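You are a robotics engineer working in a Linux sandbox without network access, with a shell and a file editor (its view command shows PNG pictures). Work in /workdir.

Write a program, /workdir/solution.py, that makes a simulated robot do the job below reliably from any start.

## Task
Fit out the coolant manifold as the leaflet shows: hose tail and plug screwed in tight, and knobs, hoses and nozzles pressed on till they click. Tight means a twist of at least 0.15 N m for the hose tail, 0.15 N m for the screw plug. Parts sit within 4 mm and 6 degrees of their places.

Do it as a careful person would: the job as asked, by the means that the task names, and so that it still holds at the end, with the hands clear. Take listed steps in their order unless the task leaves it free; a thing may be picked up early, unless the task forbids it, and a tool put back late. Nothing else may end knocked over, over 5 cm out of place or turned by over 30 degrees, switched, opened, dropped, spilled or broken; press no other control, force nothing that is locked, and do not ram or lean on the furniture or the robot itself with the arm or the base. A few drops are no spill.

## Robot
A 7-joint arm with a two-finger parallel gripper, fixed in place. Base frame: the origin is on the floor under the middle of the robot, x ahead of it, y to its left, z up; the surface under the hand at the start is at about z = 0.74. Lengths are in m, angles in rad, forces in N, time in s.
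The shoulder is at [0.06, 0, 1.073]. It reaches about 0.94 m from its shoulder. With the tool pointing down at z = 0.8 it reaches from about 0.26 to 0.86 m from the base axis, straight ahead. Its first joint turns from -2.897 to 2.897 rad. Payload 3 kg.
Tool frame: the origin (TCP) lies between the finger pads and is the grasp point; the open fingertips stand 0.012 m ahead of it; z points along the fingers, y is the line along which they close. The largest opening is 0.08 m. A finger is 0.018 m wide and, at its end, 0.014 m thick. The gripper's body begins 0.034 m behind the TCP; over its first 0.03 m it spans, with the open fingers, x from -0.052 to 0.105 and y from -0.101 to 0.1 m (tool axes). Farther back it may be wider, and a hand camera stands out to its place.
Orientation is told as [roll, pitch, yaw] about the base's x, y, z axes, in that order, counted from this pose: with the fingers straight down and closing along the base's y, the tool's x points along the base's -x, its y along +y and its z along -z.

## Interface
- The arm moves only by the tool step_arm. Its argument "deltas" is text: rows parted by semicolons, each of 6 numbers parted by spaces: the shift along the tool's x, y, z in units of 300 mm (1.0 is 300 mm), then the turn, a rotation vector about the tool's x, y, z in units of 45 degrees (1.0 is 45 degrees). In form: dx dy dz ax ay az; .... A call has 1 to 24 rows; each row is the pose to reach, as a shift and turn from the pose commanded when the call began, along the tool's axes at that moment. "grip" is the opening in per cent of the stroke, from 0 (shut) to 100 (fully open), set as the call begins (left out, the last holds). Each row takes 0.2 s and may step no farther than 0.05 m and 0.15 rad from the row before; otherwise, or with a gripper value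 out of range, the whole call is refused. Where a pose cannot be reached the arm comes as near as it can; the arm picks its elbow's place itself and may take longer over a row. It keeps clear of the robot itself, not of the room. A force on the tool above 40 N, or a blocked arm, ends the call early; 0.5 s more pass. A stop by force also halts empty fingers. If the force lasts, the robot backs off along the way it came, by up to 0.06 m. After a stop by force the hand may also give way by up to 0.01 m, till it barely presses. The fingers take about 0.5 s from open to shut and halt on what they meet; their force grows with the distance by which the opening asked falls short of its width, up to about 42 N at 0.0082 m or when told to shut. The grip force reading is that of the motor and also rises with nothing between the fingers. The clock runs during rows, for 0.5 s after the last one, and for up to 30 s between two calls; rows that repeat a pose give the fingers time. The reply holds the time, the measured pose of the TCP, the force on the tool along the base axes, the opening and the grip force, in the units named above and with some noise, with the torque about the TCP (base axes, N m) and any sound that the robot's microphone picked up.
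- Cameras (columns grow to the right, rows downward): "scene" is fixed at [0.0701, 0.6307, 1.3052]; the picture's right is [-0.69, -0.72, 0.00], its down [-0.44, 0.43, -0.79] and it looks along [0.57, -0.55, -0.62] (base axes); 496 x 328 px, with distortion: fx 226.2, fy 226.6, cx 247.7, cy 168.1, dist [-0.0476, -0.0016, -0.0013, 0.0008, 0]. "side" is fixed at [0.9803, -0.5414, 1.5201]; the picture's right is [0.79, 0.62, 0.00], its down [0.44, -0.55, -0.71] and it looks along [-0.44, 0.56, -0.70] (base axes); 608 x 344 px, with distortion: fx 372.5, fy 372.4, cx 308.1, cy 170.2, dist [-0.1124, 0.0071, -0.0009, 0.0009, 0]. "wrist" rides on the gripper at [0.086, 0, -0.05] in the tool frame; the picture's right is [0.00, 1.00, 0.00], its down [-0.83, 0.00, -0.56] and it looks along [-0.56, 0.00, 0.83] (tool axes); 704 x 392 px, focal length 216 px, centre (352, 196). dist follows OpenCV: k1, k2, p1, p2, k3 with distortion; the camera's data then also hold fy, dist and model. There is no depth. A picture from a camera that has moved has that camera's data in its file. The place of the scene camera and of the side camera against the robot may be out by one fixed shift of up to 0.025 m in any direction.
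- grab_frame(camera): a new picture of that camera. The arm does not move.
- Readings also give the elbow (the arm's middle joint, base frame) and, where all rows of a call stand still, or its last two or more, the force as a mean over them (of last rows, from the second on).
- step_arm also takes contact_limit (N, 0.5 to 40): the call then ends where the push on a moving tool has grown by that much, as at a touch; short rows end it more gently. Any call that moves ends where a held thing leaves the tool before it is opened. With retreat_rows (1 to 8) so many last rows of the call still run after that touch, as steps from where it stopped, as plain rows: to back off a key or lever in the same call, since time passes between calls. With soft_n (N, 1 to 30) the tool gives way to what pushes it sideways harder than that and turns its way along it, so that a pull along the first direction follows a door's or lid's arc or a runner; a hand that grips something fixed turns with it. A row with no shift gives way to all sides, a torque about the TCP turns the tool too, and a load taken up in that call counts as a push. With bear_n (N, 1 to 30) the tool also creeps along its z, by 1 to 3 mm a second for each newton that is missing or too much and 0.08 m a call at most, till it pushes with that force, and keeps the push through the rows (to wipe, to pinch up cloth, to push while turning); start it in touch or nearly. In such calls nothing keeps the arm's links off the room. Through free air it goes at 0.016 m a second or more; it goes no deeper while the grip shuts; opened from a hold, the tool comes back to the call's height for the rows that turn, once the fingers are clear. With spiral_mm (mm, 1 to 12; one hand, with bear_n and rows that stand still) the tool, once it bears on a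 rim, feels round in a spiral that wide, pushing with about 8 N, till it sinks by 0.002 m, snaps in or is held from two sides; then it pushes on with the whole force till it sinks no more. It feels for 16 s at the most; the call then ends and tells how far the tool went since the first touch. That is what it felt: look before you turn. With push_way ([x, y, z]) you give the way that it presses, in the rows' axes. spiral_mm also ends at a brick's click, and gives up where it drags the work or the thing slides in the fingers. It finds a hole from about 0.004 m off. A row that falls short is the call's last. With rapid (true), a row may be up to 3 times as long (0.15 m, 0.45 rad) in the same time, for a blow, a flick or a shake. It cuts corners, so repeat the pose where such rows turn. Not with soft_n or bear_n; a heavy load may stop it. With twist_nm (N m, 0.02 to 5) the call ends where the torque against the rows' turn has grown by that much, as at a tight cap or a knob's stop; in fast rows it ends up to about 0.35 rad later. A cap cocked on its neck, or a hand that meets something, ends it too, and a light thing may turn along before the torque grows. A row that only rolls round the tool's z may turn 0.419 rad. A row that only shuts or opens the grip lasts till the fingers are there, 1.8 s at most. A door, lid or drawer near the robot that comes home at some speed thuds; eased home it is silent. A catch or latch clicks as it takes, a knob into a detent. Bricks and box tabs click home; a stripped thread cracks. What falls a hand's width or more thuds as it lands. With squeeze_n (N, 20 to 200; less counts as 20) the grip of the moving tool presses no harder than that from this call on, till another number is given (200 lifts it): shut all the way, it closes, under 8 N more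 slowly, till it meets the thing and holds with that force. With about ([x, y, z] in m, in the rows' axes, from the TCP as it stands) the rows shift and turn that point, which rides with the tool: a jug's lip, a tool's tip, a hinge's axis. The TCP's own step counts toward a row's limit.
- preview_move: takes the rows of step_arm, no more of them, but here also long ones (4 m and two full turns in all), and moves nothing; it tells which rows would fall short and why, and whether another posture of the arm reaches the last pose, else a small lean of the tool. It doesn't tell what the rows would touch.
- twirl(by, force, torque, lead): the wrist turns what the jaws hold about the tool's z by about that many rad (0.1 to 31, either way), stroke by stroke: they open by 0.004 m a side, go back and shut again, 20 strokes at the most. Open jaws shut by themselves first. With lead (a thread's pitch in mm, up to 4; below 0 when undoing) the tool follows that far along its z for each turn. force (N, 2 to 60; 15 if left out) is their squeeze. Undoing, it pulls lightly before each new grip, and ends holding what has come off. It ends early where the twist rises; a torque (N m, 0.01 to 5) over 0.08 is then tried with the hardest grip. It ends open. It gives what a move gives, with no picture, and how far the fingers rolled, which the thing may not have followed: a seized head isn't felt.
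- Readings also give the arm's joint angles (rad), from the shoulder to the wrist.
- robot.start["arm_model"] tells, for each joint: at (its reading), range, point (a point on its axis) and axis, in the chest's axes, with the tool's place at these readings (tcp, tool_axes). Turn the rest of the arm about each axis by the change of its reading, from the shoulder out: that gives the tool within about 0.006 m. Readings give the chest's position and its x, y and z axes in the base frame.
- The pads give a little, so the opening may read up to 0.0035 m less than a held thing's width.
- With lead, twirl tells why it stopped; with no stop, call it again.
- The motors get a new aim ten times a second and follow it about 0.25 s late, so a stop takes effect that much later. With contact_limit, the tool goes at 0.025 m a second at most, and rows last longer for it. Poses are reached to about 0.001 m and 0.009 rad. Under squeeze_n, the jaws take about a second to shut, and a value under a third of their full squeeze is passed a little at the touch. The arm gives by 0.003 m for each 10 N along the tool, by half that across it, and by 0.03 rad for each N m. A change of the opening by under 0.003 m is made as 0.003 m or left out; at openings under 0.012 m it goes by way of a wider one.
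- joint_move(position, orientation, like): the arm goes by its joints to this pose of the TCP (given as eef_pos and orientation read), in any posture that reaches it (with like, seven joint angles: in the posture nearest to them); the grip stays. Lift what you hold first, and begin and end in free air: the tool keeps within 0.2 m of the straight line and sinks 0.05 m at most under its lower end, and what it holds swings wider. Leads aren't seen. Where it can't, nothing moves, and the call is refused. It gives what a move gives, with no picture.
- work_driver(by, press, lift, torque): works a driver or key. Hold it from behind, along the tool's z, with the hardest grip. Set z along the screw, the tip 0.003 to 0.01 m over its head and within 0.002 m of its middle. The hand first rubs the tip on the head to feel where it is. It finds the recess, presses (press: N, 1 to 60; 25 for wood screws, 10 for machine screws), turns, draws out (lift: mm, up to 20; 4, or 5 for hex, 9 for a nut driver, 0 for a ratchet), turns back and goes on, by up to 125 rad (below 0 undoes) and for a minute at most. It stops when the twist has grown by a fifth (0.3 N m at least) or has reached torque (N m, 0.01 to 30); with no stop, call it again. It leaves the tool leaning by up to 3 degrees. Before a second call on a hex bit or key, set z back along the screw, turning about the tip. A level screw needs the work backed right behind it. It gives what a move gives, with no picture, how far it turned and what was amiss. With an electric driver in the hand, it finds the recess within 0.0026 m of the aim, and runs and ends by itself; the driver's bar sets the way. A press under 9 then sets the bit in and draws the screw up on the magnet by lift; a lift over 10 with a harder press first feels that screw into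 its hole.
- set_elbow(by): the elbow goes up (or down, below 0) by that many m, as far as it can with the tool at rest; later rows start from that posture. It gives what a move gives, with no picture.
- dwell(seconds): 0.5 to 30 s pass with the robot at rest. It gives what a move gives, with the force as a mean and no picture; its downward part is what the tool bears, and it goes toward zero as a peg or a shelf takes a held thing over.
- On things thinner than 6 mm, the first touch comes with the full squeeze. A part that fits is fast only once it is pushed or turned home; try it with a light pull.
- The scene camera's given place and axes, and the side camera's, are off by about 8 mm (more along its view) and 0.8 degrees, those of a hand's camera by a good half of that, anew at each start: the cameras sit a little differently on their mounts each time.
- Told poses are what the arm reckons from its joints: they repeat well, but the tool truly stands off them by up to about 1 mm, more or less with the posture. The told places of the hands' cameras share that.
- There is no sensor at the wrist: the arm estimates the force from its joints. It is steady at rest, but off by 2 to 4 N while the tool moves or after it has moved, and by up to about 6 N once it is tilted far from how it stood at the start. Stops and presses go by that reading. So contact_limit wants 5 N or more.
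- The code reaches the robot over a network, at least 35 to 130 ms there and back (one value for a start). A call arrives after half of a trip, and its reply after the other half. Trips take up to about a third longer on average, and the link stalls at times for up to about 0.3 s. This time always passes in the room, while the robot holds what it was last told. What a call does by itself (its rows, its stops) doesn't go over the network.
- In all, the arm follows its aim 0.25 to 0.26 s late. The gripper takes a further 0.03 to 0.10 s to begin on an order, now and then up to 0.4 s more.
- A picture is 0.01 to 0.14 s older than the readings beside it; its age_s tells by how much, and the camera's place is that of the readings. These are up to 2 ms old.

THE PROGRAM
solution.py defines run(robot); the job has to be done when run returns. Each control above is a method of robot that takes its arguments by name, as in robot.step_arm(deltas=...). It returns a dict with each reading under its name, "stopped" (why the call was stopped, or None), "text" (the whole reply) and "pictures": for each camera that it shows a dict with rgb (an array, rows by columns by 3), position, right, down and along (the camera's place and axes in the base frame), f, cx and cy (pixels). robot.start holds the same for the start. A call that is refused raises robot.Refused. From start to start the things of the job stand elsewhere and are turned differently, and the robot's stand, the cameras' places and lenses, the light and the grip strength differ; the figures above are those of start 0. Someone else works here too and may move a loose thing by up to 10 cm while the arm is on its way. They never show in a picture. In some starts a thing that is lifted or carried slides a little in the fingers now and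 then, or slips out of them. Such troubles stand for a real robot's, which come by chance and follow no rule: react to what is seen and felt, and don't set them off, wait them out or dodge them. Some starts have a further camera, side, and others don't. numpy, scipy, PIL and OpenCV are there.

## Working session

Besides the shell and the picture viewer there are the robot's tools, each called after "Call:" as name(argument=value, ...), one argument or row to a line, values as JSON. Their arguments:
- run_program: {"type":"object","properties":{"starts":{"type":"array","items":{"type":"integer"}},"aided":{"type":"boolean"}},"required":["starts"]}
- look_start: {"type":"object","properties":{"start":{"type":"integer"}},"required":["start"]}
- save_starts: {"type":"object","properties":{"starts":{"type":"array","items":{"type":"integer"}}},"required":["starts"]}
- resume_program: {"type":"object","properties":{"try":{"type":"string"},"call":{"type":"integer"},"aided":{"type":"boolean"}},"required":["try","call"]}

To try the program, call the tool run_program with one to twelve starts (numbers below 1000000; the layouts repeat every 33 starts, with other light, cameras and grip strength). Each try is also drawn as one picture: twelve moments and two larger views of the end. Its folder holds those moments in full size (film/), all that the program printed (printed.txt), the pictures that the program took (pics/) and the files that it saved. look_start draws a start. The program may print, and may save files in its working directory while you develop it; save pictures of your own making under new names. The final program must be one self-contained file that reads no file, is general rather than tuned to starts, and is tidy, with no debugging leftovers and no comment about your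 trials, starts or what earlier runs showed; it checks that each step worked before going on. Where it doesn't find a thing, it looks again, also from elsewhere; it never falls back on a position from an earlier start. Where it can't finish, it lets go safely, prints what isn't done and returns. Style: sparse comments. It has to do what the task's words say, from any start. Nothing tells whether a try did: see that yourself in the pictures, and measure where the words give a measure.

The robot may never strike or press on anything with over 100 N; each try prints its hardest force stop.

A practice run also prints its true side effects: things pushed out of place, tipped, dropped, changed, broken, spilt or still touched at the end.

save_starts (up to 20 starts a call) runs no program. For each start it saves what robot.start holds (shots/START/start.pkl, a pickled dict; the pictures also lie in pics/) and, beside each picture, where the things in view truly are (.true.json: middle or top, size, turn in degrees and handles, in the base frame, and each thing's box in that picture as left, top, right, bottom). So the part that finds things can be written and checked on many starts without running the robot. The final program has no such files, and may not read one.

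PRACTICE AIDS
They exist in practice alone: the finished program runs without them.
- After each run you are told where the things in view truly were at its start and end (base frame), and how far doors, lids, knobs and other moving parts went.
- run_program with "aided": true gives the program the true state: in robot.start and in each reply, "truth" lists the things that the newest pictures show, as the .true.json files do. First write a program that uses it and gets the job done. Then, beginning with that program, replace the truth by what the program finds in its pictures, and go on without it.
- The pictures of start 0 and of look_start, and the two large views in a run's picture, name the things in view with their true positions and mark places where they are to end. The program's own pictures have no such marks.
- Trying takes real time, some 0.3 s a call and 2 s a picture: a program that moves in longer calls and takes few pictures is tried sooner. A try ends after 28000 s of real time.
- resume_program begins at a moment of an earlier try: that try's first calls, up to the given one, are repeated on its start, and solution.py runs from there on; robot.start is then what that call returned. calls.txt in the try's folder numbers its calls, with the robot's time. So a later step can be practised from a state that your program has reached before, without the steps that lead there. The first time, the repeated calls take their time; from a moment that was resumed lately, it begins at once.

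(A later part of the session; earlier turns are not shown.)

```bash
cd /workdir; sed -n 312,328p src/g_job.py; cat src/d_bench.py src/f_plan.py src/z_run.py
```

```text
        self.rise_from(thing)

    def rise_from(self, thing):
        arm = self.arm
        arm.move(shifted(arm.T, Z * max(thing.skin[:, 2].max() + .02 - fingertips(arm.T, arm.gap), .02)), step=.01)

    def resting_pitch(self, ledge):
        """The hand's pitch at which the held thing is best set down, and its merit."""
        grip = self.grip
        pitches, merit = setting_down(self.thing.shape, inv(grip.held)[None], np.array([grip.width]), np.pi, ledge)
        if np.isfinite(merit[0]) and not grip.rough:
            return pitches[0], merit[0]
        return np.arcsin(grip.T[2, 0]), -np.inf

    def over(self, spot, yaw):
        """The hand's pose with the held thing set down at spot."""
        R = facing(yaw, self.resting_pitch(self.bench.support(spot[None])[0] > spot[2] + .01)[0])


# ---------------------------------------------------------------- the bench

class Thing:
    def __init__(self, shape, T):
        self.shape, self.T = shape, T
        self.seated, self.tries, self.failed = False, 0, []

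    @property
    def skin(self):
        return apply(self.T, self.shape.skin)

    @property
    def middle(self):
        return apply(self.T, self.shape.middle)[0]


def resting(shape, direction):
    """Orientations in which the shape can stand or lie, in families."""
    yaws = np.arange(0, shape.repeat - .01, 20 * DEG) if shape.repeat else [0]
    families = [[turn(Z * yaw) for yaw in yaws]]
    if shape.height < .02:
        families.append([turn(X * np.pi)])
    rolls = np.arange(0, shape.repeat - .01, 45 * DEG if shape.keyed else 30 * DEG) if shape.repeat else [0]
    for side in (direction, direction + np.pi):
        families.append([turn(Z * (side + yaw)) @ turn(Y * shape.lying) @ turn(Z * roll)
                         for yaw in np.arange(-4, 4) * np.pi / 8 for roll in rolls])
    return families


def toppled(shape, R):
    """The orientation in which a shape comes to rest when it is let go."""
    tilt = np.arccos(np.clip(R[2, 2], -1, 1))
    rest = min((0, shape.lying, np.pi), key=lambda rest: abs(rest - tilt))
    axis = np.cross(Z, R[:, 2])
    return turn(axis / (norm(axis) + 1e-12) * (rest - tilt)) @ R


def turned_like(thing, seat):
    """The seat, turned about its axis as near to the thing's own turn as the leaflet allows."""
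    angle, shape = heading((inv(seat) @ thing.T)[:3, 0]), thing.shape
    return seat @ pose(R=turn(Z * (np.round(angle / shape.repeat) * shape.repeat if shape.keyed else angle)))


class Bench:
    """What is known of the manifold, its trays, the leaflet and the parts."""

    def __init__(self, frame):
        self.frame, self.things = frame, []
        self.leaflet = frame @ pose((.06, 0, TABLE * MM))

    @property
    def table(self):
        return self.frame[2, 3] + TABLE * MM

    def at(self, x, y, height=0.):
        return apply(self.frame, np.array([x, y, TABLE * MM + height]))[0]

    def solids(self):
        return Boxes([(self.frame, *box) for box in BLOCKS + TABS]
                     + [(self.leaflet @ T, low, high) for T, low, high in LEAFLET])

    def support(self, points):
        """Height of the surface under points."""
        local = apply(inv(self.frame), points)[:, :2] / MM
        level = np.full(len(local), float(TABLE))
        for low, high in BLOCKS:
            level[((local > low[:2]) & (local < high[:2])).all(1)] = high[2]
        return self.frame[2, 3] + level * MM

    def laid(self, shape, R, spot):
        """The pose of a shape, turned by R, that rests with its middle over spot."""
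        foot = spot - R @ shape.middle
        foot[2] = self.support(spot[None])[0] - (shape.hull @ R[2]).min()
        return pose(foot, R)

    def obstacles(self, *without):
        return Obstacles(self, [thing for thing in self.things if thing not in without])

    def shows_gone(self, thing, view):
        """Whether a near view shows the thing's place empty; None if it does not show the place."""
        core = thing.middle + .6 * (thing.skin - thing.middle)
        if norm(thing.middle - view.camera[:3, 3]) > .35 or view.sees(core, self.solids()).mean() < .8:
            return None
        return np.max([view.sample(name, core) for name in {other.shape.colour for other in self.things}], 0).mean() < .4

    def refine(self, shape, T, views, reaches=(4, 3, 2, 2), level=True):
        """The pose that fits the views best, and how many outline points agree with it."""
        solids, spin = self.solids(), .3 if shape.repeat else 1e-5
        T = fit(group(shape), T, views, reaches, [.005] * 3 + [.15, .15, spin], solids, T[:3, :3], shape.middle)
        lean = swing(T[:3, 2], Z * np.sign(T[2, 2]))
        if level and norm(lean) < min(8 * DEG, .002 / shape.height):
            middle = apply(T, shape.middle)[0]
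            T = pose(middle, turn(lean)) @ pose(-middle) @ T
            T = fit(group(shape), T, views, (2, 2), [.004] * 3 + [1e-5, 1e-5, spin], solids, pivot=shape.middle)
        return T, agreement(group(shape), T, views, solids)

    def identify(self, shapes, spots, direction, views, known=()):
        """The shape and pose that best explain the views around some spots."""
        guesses = list(known)
        for shape in shapes:
            for family in resting(shape, direction):
                poses = [self.laid(shape, R, spot) for spot, R in product(spots, family)]
                guesses.append((shape, max(poses, key=lambda T: sum(view.cover(shape, T) for view in views[:3]))))
        best, most = None, 0
        for shape, T in guesses:
            T, counts = self.refine(shape, T, views, (8, 6, 4, 3, 2, 2))
            scale = [norm(T[:3, 3] - view.camera[:3, 3]) for view in views]
            score = np.dot(1.4 * counts[:, 0] - .4 * counts[:, 1], scale)
            sunk = self.table - apply(T, shape.hull)[:, 2].min()
            teetering = .9 < abs(T[2, 2]) < .9999
            score *= (share(counts) > .5) * (sunk < .0035) * (1 - .2 * teetering)
            if shape is KNOB and abs(T[2, 2]) > .9:
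                score *= 1 if self.shows_bore(T, views) == (T[2, 2] < 0) else .5
            if score > most:
                best, most = Thing(shape, T), score
        return best, most

    @staticmethod
    def shows_bore(T, views):
        top = apply(T, np.array([0, 0, KNOB.height * (T[2, 2] > 0)]))
        ring = top + lathe((9, 0), sides=8)

        def red(view, points):
            x, y = np.clip(view.project(points) + .5, 0, view.size - 1).astype(int).T
            return np.median(view.image[y, x, 0])

        return np.median([red(view, top + lathe((2, 0), sides=8)) / (red(view, ring) + 1) for view in views]) < .8

    def best_views(self, spot, views, count=4):
        solids = self.solids()
        near = [view for view in views if view.sees(spot + lathe((9, 0), (9, 8), sides=4), solids).mean() > .7]
        return sorted(near, key=lambda view: norm(view.camera[:3, 3] - spot))[:count]

    def find(self, shapes, views):
        """Looks for the shapes all over the bench; a shape may be named more than once."""
        cell = 4 * MM
        x, y = np.meshgrid(np.arange(-.36, .34, cell), np.arange(-.64, .64, cell))
        grid = apply(self.frame, np.c_[x.ravel(), y.ravel(), np.zeros(x.size)])
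        grid[:, 2] = self.support(grid) + 8 * MM
        behind = apply(inv(self.leaflet), grid)
        taken = np.concatenate([apply(self.frame, FITTINGS)] + [thing.skin for thing in self.things if thing.seated])
        free = (behind[:, 0] < 0) | (np.abs(behind[:, 1]) > .215)
        free &= cKDTree(taken[:, :2]).query(grid[:, :2], distance_upper_bound=4 * MM)[0] > 1
        solids = self.solids()
        distances = [norm(grid - view.camera[:3, 3]) for view in views]
        weights = np.array([view.sees(grid, solids) * (d < .6) / d ** 2 for view, d in zip(views, distances)])
        free &= (weights > 0).sum(0) > 1
        found = []
        for colour in sorted({shape.colour for shape in shapes}):
            kinds = sorted({shape for shape in shapes if shape.colour == colour}, key=lambda shape: shape.name)
            votes = (weights * [view.sample(colour, grid) for view in views]).sum(0) / (weights.sum(0) + 1e-9)
            votes = ((votes > .55) & free).reshape(x.shape).astype(np.uint8)
            for _ in range(14):
                density = cv2.GaussianBlur(votes.astype(np.float32), (0, 0), 1.8) * votes
                if density.max() < .4:
                    break
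                labels = cv2.connectedComponents(votes)[1].ravel()
                peak = grid[density.argmax()]
                patch = labels == labels[density.argmax()]
                if patch.sum() < 600:
                    centre = grid[patch].mean(0)
                    direction = heading(np.linalg.svd(grid[patch, :2] - centre[:2], full_matrices=False)[2][0])
                    near = self.best_views(peak, views)
                    spots = [centre, peak] if norm(centre - peak) > cell else [centre]
                    thing, score = self.identify(kinds, spots, direction, near) if len(near) > 1 else (None, 0)
                    if thing:
                        found.append((score, thing))
                        patch = cKDTree(thing.skin[:, :2]).query(grid[:, :2], distance_upper_bound=.009)[0] < 1
                        patch |= norm(grid - peak) < .008
                votes[patch.reshape(x.shape)] = 0
        wanted, things = list(shapes), []
        for _, thing in sorted(found, key=lambda entry: -entry[0]):
            if thing.shape in wanted and all(norm(thing.middle - other.middle) > .012 for other in things):
                wanted.remove(thing.shape)
                things.append(thing)
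        return things


class Obstacles:
    """The bench as it stands, for checking poses of the hand."""

    def __init__(self, bench, things):
        self.table, self.solids = bench.table, bench.solids()
        self.wall = inv(bench.frame)
        self.parts = np.concatenate([apply(bench.frame, np.r_[FITTINGS, PEGS])] + [thing.skin for thing in things])
        self.points = np.r_[self.parts, self.solids.edges(.008)]
        self.tree = cKDTree(self.parts)

    def height_over(self, points):
        """Distance of points from the table, the solids and the back wall."""
        return np.min([self.solids.distance(points).min(-1), points[..., 2] - self.table,
                       BACK_WALL - (points @ self.wall[0, :3] + self.wall[0, 3])], axis=0)

    def room(self, poses, gap):
        """For each pose: room under the fingertips, beside the fingers and around the hand's body."""
        boxes = hand(gap)
        corners = self.height_over(apply(poses, boxes.corners.reshape(-1, 3)))
        room = np.c_[corners[:, :8 * FINGER_BOXES].min(1), np.full(len(poses), .05), corners[:, 8 * FINGER_BOXES:].min(1)]
        for k, T in enumerate(poses):
            local = (self.points - T[:3, 3]) @ T[:3, :3]
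            local = local[(np.abs(local - (.02, 0, -.14)) < (.125, .13, .18)).all(1)]
            if len(local):
                distance = boxes.distance(local)
                room[k, 1:] = np.minimum(room[k, 1:], (distance[:, :FINGER_BOXES].min(), distance[:, FINGER_BOXES:].min()))
        return room

    def clearance(self, poses, gap, load=None):
        least = self.room(poses, gap).min()
        if load is not None:
            points = apply(poses, load)
            least = min(least, self.height_over(points).min(), self.tree.query(points, distance_upper_bound=.03)[0].min())
        return least

    def blocks_sight(self, eye, target):
        line = np.linspace(target + (eye - target) * .03 / norm(eye - target), eye, 30)
        return self.solids.hide(eye, target[None])[0] or self.tree.query(line)[0].min() < .01


# ---------------------------------------------------------------- choosing grips

PITCHES = np.arange(-55, 70.1, 2.5) * DEG
PITCHED = np.array([pose(R=facing(0, pitch)) for pitch in PITCHES])
SPINS = np.array([pose(R=turn(Z * yaw)) for yaw in np.arange(24) * 15 * DEG])
NEEDED_ROOM = np.array([1, 1, 2.5]) * MM


class Grip:
    """A way to take a thing: the hand's pose, the thing's pose in it, and the jaws' widths.

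    seat: the thing's pose when fitted with this grip, if it can be; rough: only good for carrying.
    """

    def __init__(self, T, held, width, opening, merit, rough=False):
        self.T, self.width, self.opening, self.merit, self.rough = T, width, opening, merit, rough
        self.held = self.planned = held
        self.seat, self.gap = None, width


def comfort(room):
    """A merit for the three kinds of room; minus infinity where one is too small."""
    merit = np.minimum(room, (.003, .005, .015)) @ (2, 2, 1) / MM
    return np.where((room >= NEEDED_ROOM).all(-1), merit, -np.inf)


def approach_comfort(obstacles, poses, opening):
    merit = comfort(obstacles.room(poses, opening))
    for lift in (.015, .035):
        good = np.isfinite(merit)
        if good.any():
            merit[good] = np.minimum(merit[good], comfort(obstacles.room(shifted(poses[good], lift * Z), opening)))
    return merit


def clears_own_part(thing, grip):
    """Whether the open hand comes down, and the fingers close, without meeting the thing elsewhere."""
    above = np.array([shifted(grip.T, lift * MM * Z) for lift in (0, 5, 10, 20)])
    return (hand(grip.width + 2 * MM).distance(apply(inv(grip.T), thing.skin)).min() > 0
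            and hand(grip.opening).distance(apply(inv(above), thing.skin)).min() > 0)


def reachable(arm, T):
    return arm.posture(T) is not None and arm.posture(shifted(T, .04 * Z)) is not None


def tried(thing, poses):
    """For each pose, how often the hand has had trouble with the thing when turned about like that."""
    return sum(((R * poses[:, :3, :3]).sum((1, 2)) > 1 + 2 * np.cos(20 * DEG) for R in thing.failed), np.zeros(len(poses)))


def fitting_grip(arm, obstacles, thing, seat):
    """The best grip with which an upright thing can go straight on its seat, or None."""
    shape, best, most = thing.shape, None, -np.inf
    if tilt_of(thing.T) > 12 * DEG:
        return None
    spins = SPINS[[6, 18]] if shape is FLAT else SPINS
    for pitch in np.array([0] if shape.screw else [0, -6, 6, -12, 12, -18, 18, -25, 25, 32, 40, 48]) * DEG:
        if most > 28 - 20 * abs(pitch):
            break
        G = pose(shape.hold * Z, facing(0, pitch))
        picks, places = thing.T @ spins @ G, seat @ spins @ G
        at_seat = approach_comfort(obstacles, places, shape.width + .008) - 8 * tried(thing, places)
        at_seat[[not (np.isfinite(merit) and reachable(arm, T)) for T, merit in zip(places, at_seat)]] = -np.inf
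        for spare, cost in ((.013, 0), (.007, 4)):
            at_pick = approach_comfort(obstacles, picks, shape.width + spare) - 8 * tried(thing, picks)
            for i in np.nonzero(np.isfinite(at_pick))[0]:
                j = i if shape is BENT else at_seat.argmax()
                ahead = min(picks[i, :3, 3] @ -picks[i, :3, 0], 0) + min(places[j, :3, 3] @ -places[j, :3, 0], 0)
                merit = min(at_pick[i], at_seat[j]) + .1 * at_pick[i] + 3 * ahead - 20 * abs(pitch) - cost
                grip = Grip(picks[i], inv(spins[i] @ G), shape.width, shape.width + spare, merit)
                if merit > most and clears_own_part(thing, grip) and reachable(arm, picks[i]):
                    most, best = merit, grip
                    best.seat = seat @ spins[j] @ inv(spins[i])
    return best


@lru_cache(None)
def side_grips(shape):
    """Poses of the hand in the shape's frame that close along its y, with width and merit."""
    grips = []
    for low, high, width in shape.zones:
        zone = np.outer(np.linspace(low, high, 20), Z)
        for height, pitch in product(np.linspace(low + .004, high - .004, 3), np.arange(-180, 180, 5) * DEG):
            for x, z in product((-5, 0, 5), (0, 3, 6, 8.5)):
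                G = pose(height * Z, facing(0, pitch)) @ pose((-x * MM, 0, -z * MM))
                line = apply(inv(G), zone) / MM
                length = ((np.abs(line[:, 0]) < 8) & (line[:, 2] > -6) & (line[:, 2] < 11)).mean() * (high - low) / MM
                if length > 6.5:
                    grips.append((G, width, min(length, 12) - .3 * abs(x) - .4 * max(z - 3, 0)))
    return tuple(map(np.array, zip(*grips)))


def square_grips(thing):
    """Poses of the hand in the thing's frame that close across its axis and about level."""
    up = thing.T[2, :3]
    G, width, merit = side_grips(thing.shape)
    if abs(up[2]) > .97:
        spins, costs = SPINS, np.zeros(len(SPINS))
    else:
        rolls = np.array([0, -8, 8, 180, 172, 188]) * DEG
        spins = np.array([pose(R=turn(Z * (heading(up) + roll))) for roll in rolls])
        costs = np.array([0, 5, 5, 0, 5, 5])
    return (spins[:, None] @ G).reshape(-1, 4, 4), np.tile(width, len(spins)), (merit - costs[:, None]).ravel()


def slant_grips(thing):
    """Poses of the hand in the thing's frame that close on its bulk from any side, only to carry it."""
    shape, grips = thing.shape, []
    skin = apply(thing.T, shape.fine_skin)
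    bulk = apply(thing.T, shape.bulk)[0]
    for yaw, pitch in product(np.arange(0, 360, 10) * DEG, np.arange(-35, 51, 5) * DEG):
        R = facing(yaw, pitch)
        x, y, z = ((skin - bulk) @ R).T / MM
        for across, back in product((-5, 0, 5), (0, 3, 6, 8, 10)):
            between = np.abs(x - across) < 9
            pads, reached = between & (z + back < 12.5), between & (z + back < 10)
            if reached.any() and np.ptp(y[reached]) > np.ptp(y[between]) - 2.5:
                low, high = y[pads].min(), y[pads].max()
                skew = abs(x[pads & (y < low + .5)].mean() - x[pads & (y > high - .5)].mean()) / (high - low + 1)
                if skew < .5 and high - low < 60:
                    T = pose(bulk + R @ (across, (low + high) / 2, -back) * MM, R)
                    grips.append((inv(thing.T) @ T, np.ceil(high - low) * MM, -10 * skew - .3 * abs(across) - .6 * back))
    return tuple(map(np.array, zip(*grips))) if grips else (np.zeros((0, 4, 4)), np.zeros(0), np.zeros(0))


def setting_down(shape, G, width, tilt_now, ledge):
    """For each grip the best pitch of the hand at which to put the shape down, and its merit.

    On the rim of a tray (ledge) the hand's body can hang lower than on the table.
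    """
    tilt = np.arccos(np.clip(G[:, 2, :3] @ PITCHED[:, 2, :3].T, -1, 1))
    merit = np.full(tilt.shape, -np.inf)
    slack = min(12 * DEG, .011 / shape.height)
    for rest, worth in ((np.pi, 0), (shape.lying, 60), (0, 120)):
        if rest < tilt_now + .5:
            near = np.abs(tilt - rest) < slack
            merit[near] = worth - 1.2 * np.abs(tilt - rest)[near] / DEG
    k, p = np.nonzero(np.isfinite(merit))
    up = np.einsum('kij,kj->ki', G[k, :3, :3], PITCHED[p, 2, :3])
    ups, which = np.unique(up.round(3), axis=0, return_inverse=True)
    lowest = (ups @ shape.hull.T).min(1)[which.ravel()] - (up * G[k, :3, 3]).sum(1)
    heights = apply(PITCHED, hand(width.max() + .008).corners.reshape(-1, 3))[..., 2]
    heights[:, 8 * FINGER_BOXES:] += ledge * (LEDGE - 2 * MM)
    room = heights.min(1)[p] - lowest
    merit[k, p] += np.where(room < 1.2 * MM, -np.inf, 2 * np.minimum(room, .003) / MM - 3 * np.abs(PITCHES[p]))
    return PITCHES[merit.argmax(1)], merit.max(1) - 20 * ledge


def handling_grip(arm, obstacles, thing, kind):
    """The grip of that kind that brings a thing nearest to standing upright, or None."""
    G, width, merit = kind(thing)
    poses = thing.T @ G
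    good = poses[:, 2, 2] < -.5
    for w in np.unique(width):
        some = good & (width == w)
        good[some] = apply(poses[some], hand(w + .007).corners.reshape(-1, 3))[..., 2].min(1) > obstacles.table + MM
    G, width, merit, poses = G[good], width[good], merit[good], poses[good]
    if not good.any():
        return None
    rough = kind is slant_grips
    progress = 0 if rough else np.maximum(*[setting_down(thing.shape, G, width, tilt_of(thing.T), ledge)[1]
                                            for ledge in (False, True)])
    merit = merit + progress - 3 * np.arccos(np.minimum(-poses[:, 2, 2], 1)) - 8 * tried(thing, poses)
    best, most, reach = None, -np.inf, {}
    for k in np.argsort(-merit):
        if merit[k] + 31 <= most or not np.isfinite(merit[k]):
            break
        key = np.round(poses[k, :3, :3], 3).tobytes()
        for spare, cost in ((.013, 0), (.007, 4)):
            if reach.get(key) is False or merit[k] + comfort(obstacles.room(poses[[k]], width[k] + spare))[0] - cost <= most:
                continue
            if key not in reach:
                reach[key] = reachable(arm, poses[k])
            total = merit[k] + approach_comfort(obstacles, poses[[k]], width[k] + spare)[0] - cost
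            grip = Grip(poses[k], inv(G[k]), width[k], width[k] + spare, total, rough)
            if total > most and reach[key] and clears_own_part(thing, grip):
                most, best = total, grip
    return best


def next_grip(arm, obstacles, thing, seat):
    return (fitting_grip(arm, obstacles, thing, seat) or handling_grip(arm, obstacles, thing, square_grips)
            or handling_grip(arm, obstacles, thing, slant_grips))


def run(robot):
    job = Job(robot)
    for phase in (job.work, job.withdraw):
        try:
            phase()
        except Exception as error:
            print(f'Stopped: {error}')
    missing = [step.shape.name for step in job.todo]
    print('Not fitted: ' + ', '.join(missing) if missing else 'The manifold is fitted out.')
```

```bash
cd /workdir; cat src/c_sight.py; cat dev/hook.py dev/x_full.py dev/x_drop.py dev/build.py dev/ed.py
```

```text
# ---------------------------------------------------------------- pictures

TABLE_GREEN = np.array([80, 103, 85], np.float32)


def ramp(x, low, high):
    return np.clip((x - low) / (high - low), 0, 1).astype(np.float32)


def colour_map(image, name):
    r, g, b = cv2.split(cv2.GaussianBlur(image, (0, 0), .6))
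    redness, warmth = (r - g) / (r + 12), (r - b) / (r + 12)
    if name == 'red':
        return ramp(redness, .25, .5) * ramp((g - b) / (r + 12), .2, .13)
    if name == 'orange':
        return ramp(redness, .18, .38) * ramp((g - b) / (r + 12), .09, .15)
    if name == 'brass':
        return ramp(warmth, .24, .44) * ramp(redness, .42, .3)
    if name == 'blue':
        return ramp((b - g) / (b + 12), .18, .38)
    if name == 'paper':
        return ramp(np.minimum(r, b), 110, 140) * ramp((g - r) / (g + 3), .16, .1)
    greenness = (g - r) / (g + 20)
    return np.maximum(ramp(g, 42, 24), ramp(greenness, .13, .07) * ramp(g, 125, 70) * ramp(warmth, .2, .1))


class Eye:
    """The wrist camera: its place on the hand and its colour balance."""

    def __init__(self, start):
        self.mount = CAMERA.copy()
        pixels = start['pictures']['wrist']['rgb'][:240].reshape(-1, 3).astype(np.float32)
        green = pixels[(pixels[:, 1] > 1.1 * pixels[:, 0]) & (pixels[:, 1] > .98 * pixels[:, 2]) & (pixels[:, 1] > 55)]
        self.gain = TABLE_GREEN / np.median(green, 0) if len(green) > 2000 else np.ones(3, np.float32)


class View:
    """A picture of the wrist camera."""

    def __init__(self, eye, picture, position, gap):
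        self.eye, self.gap = eye, gap
        axes = Rotation.from_matrix(np.c_[picture['right'], picture['down'], picture['along']]).as_matrix()
        self.tool = pose(position, axes @ CAMERA[:3, :3].T)
        self.image = picture['rgb'].astype(np.float32) * eye.gain
        self.size = np.array(self.image.shape[1::-1])
        self.f, self.centre = picture['f'], np.array([picture['cx'], picture['cy']]) - .5
        self.maps = {}

    @property
    def camera(self):
        return self.tool @ self.eye.mount

    def colour(self, name):
        if name not in self.maps:
            self.maps[name] = colour_map(self.image, name)
        return self.maps[name]

    def project(self, points):
        camera = self.camera
        q = (points - camera[:3, 3]) @ camera[:3, :3]
        return q[..., :2] / np.maximum(q[..., 2:], 1e-3) * self.f + self.centre

    def on_level(self, pixels, z):
        camera = self.camera
        rays = np.c_[(pixels - self.centre) / self.f, np.ones(len(pixels))] @ camera[:3, :3].T
        return camera[:3, 3] + rays * (z - camera[2, 3]) / np.minimum(rays[:, 2:], -1e-3)

    def sees(self, points, solids=None):
        pixels = self.project(points)
        seen = ((pixels > 4) & (pixels < self.size - 5)).all(1)
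        seen[seen] = ~hand(self.gap, True).hide(self.eye.mount[:3, 3], apply(inv(self.tool), points[seen]))
        if solids is not None:
            seen[seen] = ~solids.hide(self.camera[:3, 3], points[seen])
        return seen

    def sample(self, name, points):
        x, y = np.moveaxis(np.clip(self.project(points) + .5, 0, self.size - 1).astype(int), -1, 0)
        return self.colour(name)[y, x]

    def blobs(self, name, z):
        _, _, stats, centres = cv2.connectedComponentsWithStats((self.colour(name) > .5).astype(np.uint8))
        return self.on_level(centres[1:][stats[1:, 4] >= 8], z)

    def outline(self, pieces, count):
        """Points on the silhouette of the first count pieces, with their normals in the picture."""
        hulls = []
        for corners in pieces:
            pixels = self.project(corners)
            order = cv2.convexHull(pixels.astype(np.float32), returnPoints=False)[:, 0]
            a, side = pixels[order], np.roll(pixels[order], -1, 0) - pixels[order]
            length = norm(side) + 1e-9
            normal = np.c_[side[:, 1], -side[:, 0]] / length[:, None]
            if np.abs(a).max() < 3000 and length.sum() > 4:
                hulls.append((corners[order], a, length, normal, (a * normal).sum(1), len(hulls) < count))
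        points, normals = [np.zeros((0, 3))], [np.zeros((0, 2))]
        for corners, a, length, normal, _, wanted in hulls:
            if not wanted:
                break
            ends = np.cumsum(length)
            along = np.arange(.75, ends[-1], 1.5)
            i = np.searchsorted(ends, along)
            point = corners[i] + (np.roll(corners, -1, 0) - corners)[i] * (1 - (ends[i] - along) / length[i])[:, None]
            pixel, keep = self.project(point), np.ones(len(i), bool)
            for _, b, _, planes, levels, _ in hulls:
                if b is not a and (b.min(0) < a.max(0) + 3).all() and (a.min(0) < b.max(0) + 3).all():
                    keep &= (pixel @ planes.T - levels).max(1) > -.01
                    keep &= ((pixel + 1.5 * normal[i]) @ planes.T - levels).max(1) > .7
            points.append(point[keep])
            normals.append(normal[i][keep])
        return np.concatenate(points), np.concatenate(normals)

    def edges(self, pixels, normals, reach, colour):
        """How far along each normal the colour ends, and how clearly."""
        steps = np.arange(-reach - 3, reach + 3.01, .5)
        lines = pixels[:, None] + steps[:, None] * normals[:, None]
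        across = .6 * np.c_[-normals[:, 1], normals[:, 0]][:, None]

        def profile(image):
            return sum(cv2.remap(image, (lines + k * across).astype(np.float32), None, cv2.INTER_LINEAR,
                                 borderMode=cv2.BORDER_REPLICATE) for k in (-1, 0, 1)) / 3

        rgb = profile(self.image)
        strength = norm(rgb[:, 4:] - rgb[:, :-4])[:, 4:-4]
        if colour:
            inside = profile(self.colour(colour)) - (rgb[..., 1] / 100 if colour == 'black' else 0)
            strength = 10 * np.sqrt(strength) * np.maximum(inside[:, 2:-10] - inside[:, 10:-2], 0)
        rows, best = np.arange(len(pixels)), strength.argmax(1)
        change = rgb[rows, best + 9] - rgb[rows, best + 3]
        change /= norm(change)[:, None] + 1e-6
        slope = np.maximum(((rgb[:, 2:] - rgb[:, :-2]) * change[:, None]).sum(2), 0) ** 2
        offset = steps[best + 6]
        for _ in range(4):
            weight = slope * np.exp(-.5 * ((steps[1:-1] - offset[:, None]) / 1.3) ** 2) + 1e-12
            offset = (weight * steps[1:-1]).sum(1) / weight.sum(1)
        return offset, strength[rows, best] > 15

    def measure(self, groups, T, reach, solids):
        """Outline points, their pixels per metre of motion, and where the picture's edges lie."""
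        found = []
        for colour, pieces, covers in groups:
            points, normals = self.outline([apply(T, corners) for corners in pieces + covers], len(pieces))
            seen = self.sees(points, solids)
            if seen.any():
                points, normals = points[seen], normals[seen]
                found.append((points, normals) + self.edges(self.project(points), normals, reach, colour))
        if not found:
            return np.zeros((0, 3)), np.zeros((0, 3)), np.zeros(0), np.zeros(0, bool)
        points, normals, offset, clear = map(np.concatenate, zip(*found))
        camera = self.camera
        q = (points - camera[:3, 3]) @ camera[:3, :3]
        gain = np.c_[normals, -(normals * q[:, :2]).sum(1) / q[:, 2]] * self.f / q[:, 2:]
        return points, gain @ camera[:3, :3].T, offset, clear

    def cover(self, shape, T):
        """Area of the shape's silhouette that has its colour, less the area that has not."""
        pixels = [self.project(apply(T, corners)) for corners in shape.pieces]
        low = np.clip(np.concatenate(pixels).min(0), 0, self.size - 1).astype(int)
        high = np.clip(np.concatenate(pixels).max(0), 0, self.size - 1).astype(int) + 1
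        mask = np.zeros((high - low)[::-1], np.uint8)
        for corners in pixels:
            cv2.fillConvexPoly(mask, cv2.convexHull(np.round(np.clip(corners - low, -999, 999)).astype(np.int32)), 1)
        inside = self.colour(shape.colour)[low[1]:high[1], low[0]:high[0]][mask > 0]
        return (2 * inside - 1).sum() * (norm(T[:3, 3] - self.camera[:3, 3]) / self.f) ** 2


def fit(groups, T, views, reaches, spread, solids=None, axes=np.eye(3), pivot=np.zeros(3), eye=None):
    """Moves T (and the camera's mount, if eye is given) till the outlines lie on the pictures' edges.

    spread: how far T may be expected to shift along and turn about each of the axes.
    """
    stiffness = np.diag(4 / np.square(list(spread) + ([.01] * 3 + [.01] * 3 if eye else [])))
    moved = np.zeros(len(stiffness))
    for reach in reaches:
        centre = apply(T, pivot)[0]
        rows, offsets = [], []
        for view in views:
            points, gain, offset, clear = view.measure(groups, T, reach, solids)
            row = [gain @ axes, np.cross(points - centre, gain) @ axes]
            if eye:
                camera = view.camera
                row += [-gain @ camera[:3, :3], -np.cross(points - camera[:3, 3], gain) @ camera[:3, :3]]
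            rows.append(np.hstack(row)[clear])
            offsets.append(offset[clear])
        J, offset = np.concatenate(rows), np.concatenate(offsets)
        step = np.zeros(len(moved))
        for scale in max(.4, reach / 4) * np.array([3, 2, 1.4, 1, 1, 1]):
            weighted = J.T / (1 + ((J @ step - offset) / scale) ** 2) ** 2
            step = np.linalg.solve(weighted @ J + stiffness, weighted @ offset - stiffness @ moved)
        moved += step
        R = turn(axes @ step[3:6])
        T = pose(centre + axes @ step[:3] - R @ centre, R) @ T
        if eye:
            eye.mount = eye.mount @ pose(step[6:9], turn(step[9:]))
    return T


def agreement(groups, T, views, solids=None):
    """Per view: the number of outline points that lie on an edge, and the number in sight."""
    measured = [view.measure(groups, T, 2, solids) for view in views]
    return np.array([((clear & (np.abs(offset) < 1.1)).sum(), len(clear)) for _, _, offset, clear in measured])


def share(counts):
    hits, total = np.reshape(counts, (-1, 2)).sum(0)
    return hits / max(total, 25)


def group(shape):
    return [(shape.colour, shape.pieces, [])]


FITTING_GROUPS = [('orange', BALLS, STEMS), ('brass', STEMS, BALLS)]
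MANIFOLD_GROUPS = FITTING_GROUPS + [(None, HOLES, BALLS + STEMS), (None, TOP, BALLS + STEMS)]


def spot_manifold(view, table):
    """A row of three orange balls beside a row of three brass stems."""
    level = table - TABLE * MM
    balls, stems = view.blobs('orange', level + .009), view.blobs('brass', level + .008)
    best, least = None, .012
    if len(balls) < 3 or len(stems) < 2:
        return None
    for a, b in combinations(balls, 2):
        if abs(norm(a - b) - 2 * ROWS[0] * MM) < .016:
            for y in ((a - b) / norm(a - b), (b - a) / norm(a - b)):
                x = np.cross(y, Z)
                T = pose((a + b) / 2 - ROW_OFF * MM * x - .009 * Z, np.c_[x, y, Z])
                wanted = apply(T, MM * np.array([(-ROW_OFF, row, 8) for row in ROWS]))
                error = np.sort(norm(wanted[:, None] - stems).min(1))[1] + norm(balls - (a + b) / 2).min()
                if error < least and x @ T[:3, 3] > 0:
                    best, least = T, error
    return best


def spot_leaflet(views, manifold):
    """The middle of the leaflet's foot, with x pointing behind it, and how well it shows."""
    slope = LEAN[:3, 2]
    rim = apply(LEAN, np.r_[np.outer(np.linspace(-.2, .2, 21), Y),
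                            [(0, side * .21, up) for side in (-1, 1) for up in np.linspace(.01, .13, 7)]])
    outward = np.r_[[-X] * 21, [-Y] * 7, [Y] * 7]
    inward = np.r_[[slope] * 21, [Y] * 7, [-Y] * 7]
    centre, span, step = np.array([(.21, 0, 0), (.16, .26, 32 * DEG), (.01, .02, 4 * DEG)])
    for margin in (.012, .006, .003):
        grid = np.stack(np.meshgrid(*[np.arange(-a, a + b / 2, b) for a, b in zip(span, step)]), -1).reshape(-1, 3)
        grid += centre
        frames = np.tile(pose(), (len(grid), 1, 1))
        frames[:, :3, :3], frames[:, :3, 3] = turn(np.outer(grid[:, 2], Z)), np.c_[grid[:, :2], grid[:, 0] * 0 + TABLE * MM]
        inside, outside = (apply(manifold @ frames, rim + margin * way) for way in (inward, outward))
        score = sum(np.clip(view.sample('paper', inside) - view.sample('paper', outside), -.3, 1).mean(1)
                    for view in views) / len(views)
        centre, span, step = grid[score.argmax()], step * 1.5, step / 3
    blocks = Boxes([(manifold, *box) for box in BLOCKS])
    spread = [.004, .004, 1e-5, 1e-5, 1e-5, .02]
    return fit([('paper', SHEET, [])], manifold @ frames[score.argmax()], views, (6, 4, 3, 2), spread, blocks), score.max()


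# ================= DEV HOOK =================
import pickle, time, json, traceback
np.set_printoptions(suppress=True, precision=4, linewidth=200)
LOG = dict(n=0, calls=0, truth={}, t0=time.time())
def dbg(*a): _print('[%d]' % LOG['calls'], *a, file=LOGF, flush=True)
LOGF = open('log.txt', 'w')
def quiet(): pass
class Spy:
    def __init__(s, robot): s._r = robot; s.start = robot.start; s.Refused = robot.Refused
    def __getattr__(s, name):
        f = getattr(s._r, name)
        def g(**kw):
            o = f(**kw); LOG['calls'] += 1
            if name == 'grab_frame': LOG['last'] = o
            if o.get('heard') or o.get('stopped'): dbg('   ~', name, 't', o.get('time_s'), o.get('heard'), str(o.get('stopped'))[:150])
            return o
        return g
_look = Job.look
def look(self):
    v = _look(self); o = LOG['last']; p = dict(o['pictures']['wrist']); p.pop('rgb')
    st = dict(pic=p, position=self.arm.T[:3, 3].copy(), gap=self.arm.gap, truth=o.get('truth'), call=LOG['calls'], mount=self.eye.mount, gain=self.eye.gain,
              png=cv2.imencode('.png', o['pictures']['wrist']['rgb'])[1], q=self.arm.q)
    if self.bench: st.update(frame=self.bench.frame, leaflet=self.bench.leaflet, things=[(t.shape.name, t.T, t.seated) for t in self.bench.things])
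    if self.grip: st.update(held=self.grip.held, name=self.thing.shape.name)
    pickle.dump(st, open('v%03d.pkl' % LOG['n'], 'wb')); v.n = LOG['n']; LOG['n'] += 1; v.truth = o.get('truth')
    if o.get('truth'):
        names = {t['name'] for t in o['truth']}
        for n in names: LOG['truth'][n] = [t for t in o['truth'] if t['name'] == n] + ([t for t in LOG['truth'].get(n, [])][:3] if n == 'tap knob' else [])
    return v
Job.look = look
TN = {'knob': 'tap knob', 'plug': 'screw plug'}
def versus(shape, T):
    c = apply(T, shape.middle)[0]; L = LOG['truth'].get(TN.get(shape.name, shape.name))
    s = '%s at %s tilt %.1f head %.0f' % (shape.name, c.round(4), tilt_of(T) / DEG, heading(T[:3, 2] if .3 < tilt_of(T) < 2.8 else T[:3, 0]) / DEG)
    if L:
        t = min(L, key=lambda t: norm(c - t['centre']) + .002 * L.index(t)); s += ' | err %s tilt %s yaw %s' % (((c - t['centre']) / MM).round(1), t['tilt'], t['yaw'])
    return s
def wrap_method(cls, name, after=None, before=None):
    f = getattr(cls, name)
    def g(self, *a, **k):
        t = time.process_time()
        if before: before(self, *a, **k)
        r = f(self, *a, **k)
        if after: after(self, r, time.process_time() - t, *a, **k)
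        return r
    setattr(cls, name, g)
def eyetxt(e): d = inv(CAMERA) @ e.mount; return 'eye %s %s' % ((d[:3, 3] / MM).round(1), (turn_of(d[:3, :3]) / DEG).round(2))
wrap_method(Job, 'calibrate', lambda s, r, t, *a: dbg('calib %.2f' % r, s.bench.frame[:3, 3], round(heading(s.bench.frame[:3, 0]) / DEG, 2), eyetxt(s.eye), 'cpu %.1f' % t))
def lf(s): L = inv(s.bench.frame) @ s.bench.leaflet; return '%s %.1f' % (L[:2, 3], heading(L[:3, 0]) / DEG)
wrap_method(Job, 'place_leaflet', lambda s, r, t, *a: dbg('leaflet', lf(s)))
wrap_method(Bench, 'find', lambda s, r, t, shapes, views: dbg('found %d of %d' % (len(r), len(shapes)), 'cpu %.1f' % t, 'views', [getattr(v, 'n', -1) for v in views][-1], 'missing', [x.name for x in shapes if x not in [q.shape for q in r]]))
def setup_done(s, r, t):
    for th in s.bench.things: dbg('  ', versus(th.shape, th.T))
    pickle.dump(dict(mount=s.eye.mount, gain=s.eye.gain, frame=s.bench.frame, leaflet=s.bench.leaflet, things=[(t.shape.name, t.T, t.seated) for t in s.bench.things], model=s.robot.start['arm_model'], calls=LOG['calls'], q=s.arm.q), open('setup.pkl', 'wb'))
    dbg('setup cpu %.0f real %.0f' % (t, time.time() - LOG['t0']))
wrap_method(Job, 'set_up', setup_done)
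def posetxt(T): l, y = lean_and_yaw(T); return '%s yaw %.0f pitch %.0f roll %.0f' % (T[:3, 3], y / DEG, np.arcsin(T[2, 0]) / DEG, np.arcsin(T[2, 1]) / DEG)
def heldtxt(h): return 'foot %s axis %s' % ((h[:3, 3] / MM).round(1), (np.arcsin(np.clip(h[:2, 2], -1, 1)) / DEG).round(1))
wrap_method(Job, 'locate', lambda s, r, t, th: dbg('locate', versus(th.shape, th.T), 'v', [v.n for v in r]))
wrap_method(Job, 'take', before=lambda s, th, g, v: dbg('pick', posetxt(g.T), 'w %.1f open %.1f' % (g.width / MM, g.opening / MM), heldtxt(g.held), 'merit %.0f' % g.merit, 'rough' * g.rough))
_ag = agreement
def agreement(*a, **k):
    r = _ag(*a, **k); LOG['ag'] = r; return r
def ih(s, r, t):
    T = s.arm.T @ s.grip.held; dbg('  inhand v%d' % (LOG['n'] - 1), LOG['ag'][0], heldtxt(s.grip.held), 'gap %.1f' % (s.arm.gap / MM), versus(s.thing.shape, T).split('|')[-1])
wrap_method(Job, 'look_in_hand', ih)
wrap_method(Job, 'put_down', lambda s, r, t: dbg('  released', versus(s.thing.shape, s.thing.T), 'cpu %.0f' % t), before=lambda s: dbg('put_down pitch %.1f' % (s.resting_pitch(False)[0] / DEG), '%.0f | ledge %.1f %.0f' % (s.resting_pitch(False)[1], s.resting_pitch(True)[0] / DEG, s.resting_pitch(True)[1])))
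wrap_method(Job, 'sits_at', lambda s, r, t, th, seat: dbg('sits', r, '%.2f' % share(LOG['ag']), 'off', ((inv(seat) @ th.T)[:3, 3] / MM).round(1), versus(th.shape, th.T)))
wrap_method(Job, 'feel_round', lambda s, r, t, z: dbg('  spiral', s.arm.T[:3, 3], LOG['reply'].get('the tool went since the first touch')))
_read = Arm.read
def read(s, reply):
    LOG['reply'] = reply; r = _read(s, reply)
    if LOG.get('trace') is not None: LOG['trace'].append((s.T.copy(), s.force.copy()))
    if 'strokes' in reply: dbg('  twirl', posetxt(s.T), 'rolled', reply['fingers rolled'], 'strokes', reply['strokes'], 'T', s.torque)
    return r
Arm.read = read
def fd0(s, *a, **k): LOG['trace'] = []
def fd1(s, zero0, t, goal, point, limit, *a, **k):
    tr, LOG['trace'] = LOG['trace'], None
    rows = ['%.1f,%.1f,%.1f:%.0f,%.0f,%.0f' % (*((apply(T, point) - apply(goal, point))[0] / MM), *(F - zero0)) for T, F in tr]
    dbg('  feel %g n=%d' % (limit, len(tr)), ' '.join(rows[-LOG.get('show', 3):]))
wrap_method(Job, 'feel_down', fd1, fd0)
wrap_method(Job, 'resists_pull', lambda s, r, t, z: dbg('  pull', r))
wrap_method(Job, 'review', lambda s, r, t: dbg('review', [x.shape.name for x in s.todo]))
wrap_method(Job, 'recover', before=lambda s: dbg('RECOVER', posetxt(s.arm.T), 'gap %.1f' % (s.arm.gap / MM), 'stale', s.stale))
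_print = print
def print(*a, **k):
    ok = str(a[0]).endswith('fitted')
    dbg('' if ok else '!!', *a)
    if not ok: _print('[%d]' % LOG['calls'], *a, **k)
def run(robot):
    LOG['show'] = 3
    job = Job(Spy(robot))
    for phase in (job.work, job.withdraw):
        try: phase()
        except Exception: traceback.print_exc(file=__import__('sys').stdout)
    quiet()
    print('real %.0f s, %d calls, %d views, left %d' % (time.time() - LOG['t0'], LOG['calls'], LOG['n'], len(job.todo)))
# forced drops
import os
GREM = dict(done=set(), rng=None)
_follow = Arm.follow
def go(self, goal):
    if not self.grip: self.arm.raise_elbow()
    obstacles = self.bench.obstacles(self.thing if self.grip else None)
    legs = self.route(goal, obstacles, .014) or self.route(goal, obstacles, .005)
    if legs and self.grip and self.grip.seat is not None and id(self.thing.shape) + sum(t.seated for t in self.bench.things) not in GREM['done'] and self.thing.shape.name in DROPS:
        GREM['done'].add(id(self.thing.shape) + sum(t.seated for t in self.bench.things))
        poses = np.concatenate(legs); k = GREM['rng'].integers(0, max(len(poses) - 2, 1))
        if k > 1: self.arm.follow(poses[:k - 1])
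        rest = poses[max(k - 1, 0):k + 2]
        self.arm.rows(inv(self.arm.T) @ rest, grip=min(100, (self.arm.gap + .004) / .0008))
        dbg('DROP', self.thing.shape.name, 'row', k, 'of', len(poses), (apply(inv(self.bench.frame), self.arm.T[:3, 3])[0] / MM).round())
        self.arm.move(shifted(self.arm.T, .04 * Z)); self.arm.grip(0)
        raise Trouble('forced drop')
    for poses in legs or (): self.arm.follow(poses)
    return bool(legs)
Job.go = go
DROPS = [s.shape.name for s in STEPS]
_attempt = Job.attempt
def attempt(self):
    n = len(self.todo); GREM['idle'] = GREM.get('idle', 0) + 1 if GREM.get('n') == n else 0; GREM['n'] = n
    if GREM['idle'] > 7:
        name = self.todo[0].shape.name; cand = [s for s in self.todo if s.picture == self.todo[0].picture]
        print('SKIP', [s.shape.name for s in cand])
        self.todo = [s for s in self.todo if s not in cand and s.under not in [c.shape for c in cand]]
        if not self.todo: return
    return _attempt(self)
Job.attempt = attempt
def where(s, r, t):
    for name in {st.shape.name for st in s.todo if st.picture == s.todo[0].picture}:
        for x in LOG['truth'].get(TN.get(name, name), [])[:3]:
            if x['tilt'] > 3 or x['centre'][2] < .77: dbg('  truth', name, (apply(inv(s.bench.frame), np.array(x['centre']))[0] / MM).round(), 'tilt', x['tilt'])
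wrap_method(Job, 'survey', lambda s, r, t, *a: where(s, r, t))
_print0 = print
def print(*a, **k):
    if str(a[0]).startswith(('SKIP', 'real')): _print0(*a, **k)
    else: dbg('' if str(a[0]).endswith('fitted') else '!!', *a)
_run = run
def run(robot):
    GREM['rng'] = np.random.default_rng(int(robot.start['pictures']['wrist']['rgb'].astype(int).sum()))
    _run(robot)
import glob,sys
s=''.join(open(f).read() for f in sorted(glob.glob('/workdir/src/[a-y]_*.py')))
for f in sys.argv[1:]: s+=open('/workdir/dev/'+f).read()
open('/workdir/solution.py','w').write(s); compile(s,'solution.py','exec'); print(len(s.splitlines()),'lines')
def sub(p,*pairs):
    s=open(p).read()
    for a,b in pairs:
        assert s.count(a)==1,(p,a,s.count(a)); s=s.replace(a,b)
    open(p,'w').write(s)
def between(p,a,b,new):
    s=open(p).read(); i=s.index(a); j=s.index(b,i); open(p,'w').write(s[:i]+new+s[j:])
J='src/g_job.py'; P='src/f_plan.py'; A='src/e_arm.py'; B='src/d_bench.py'; C='src/c_sight.py'; S='src/b_shapes.py'; G='src/a_geom.py'
```

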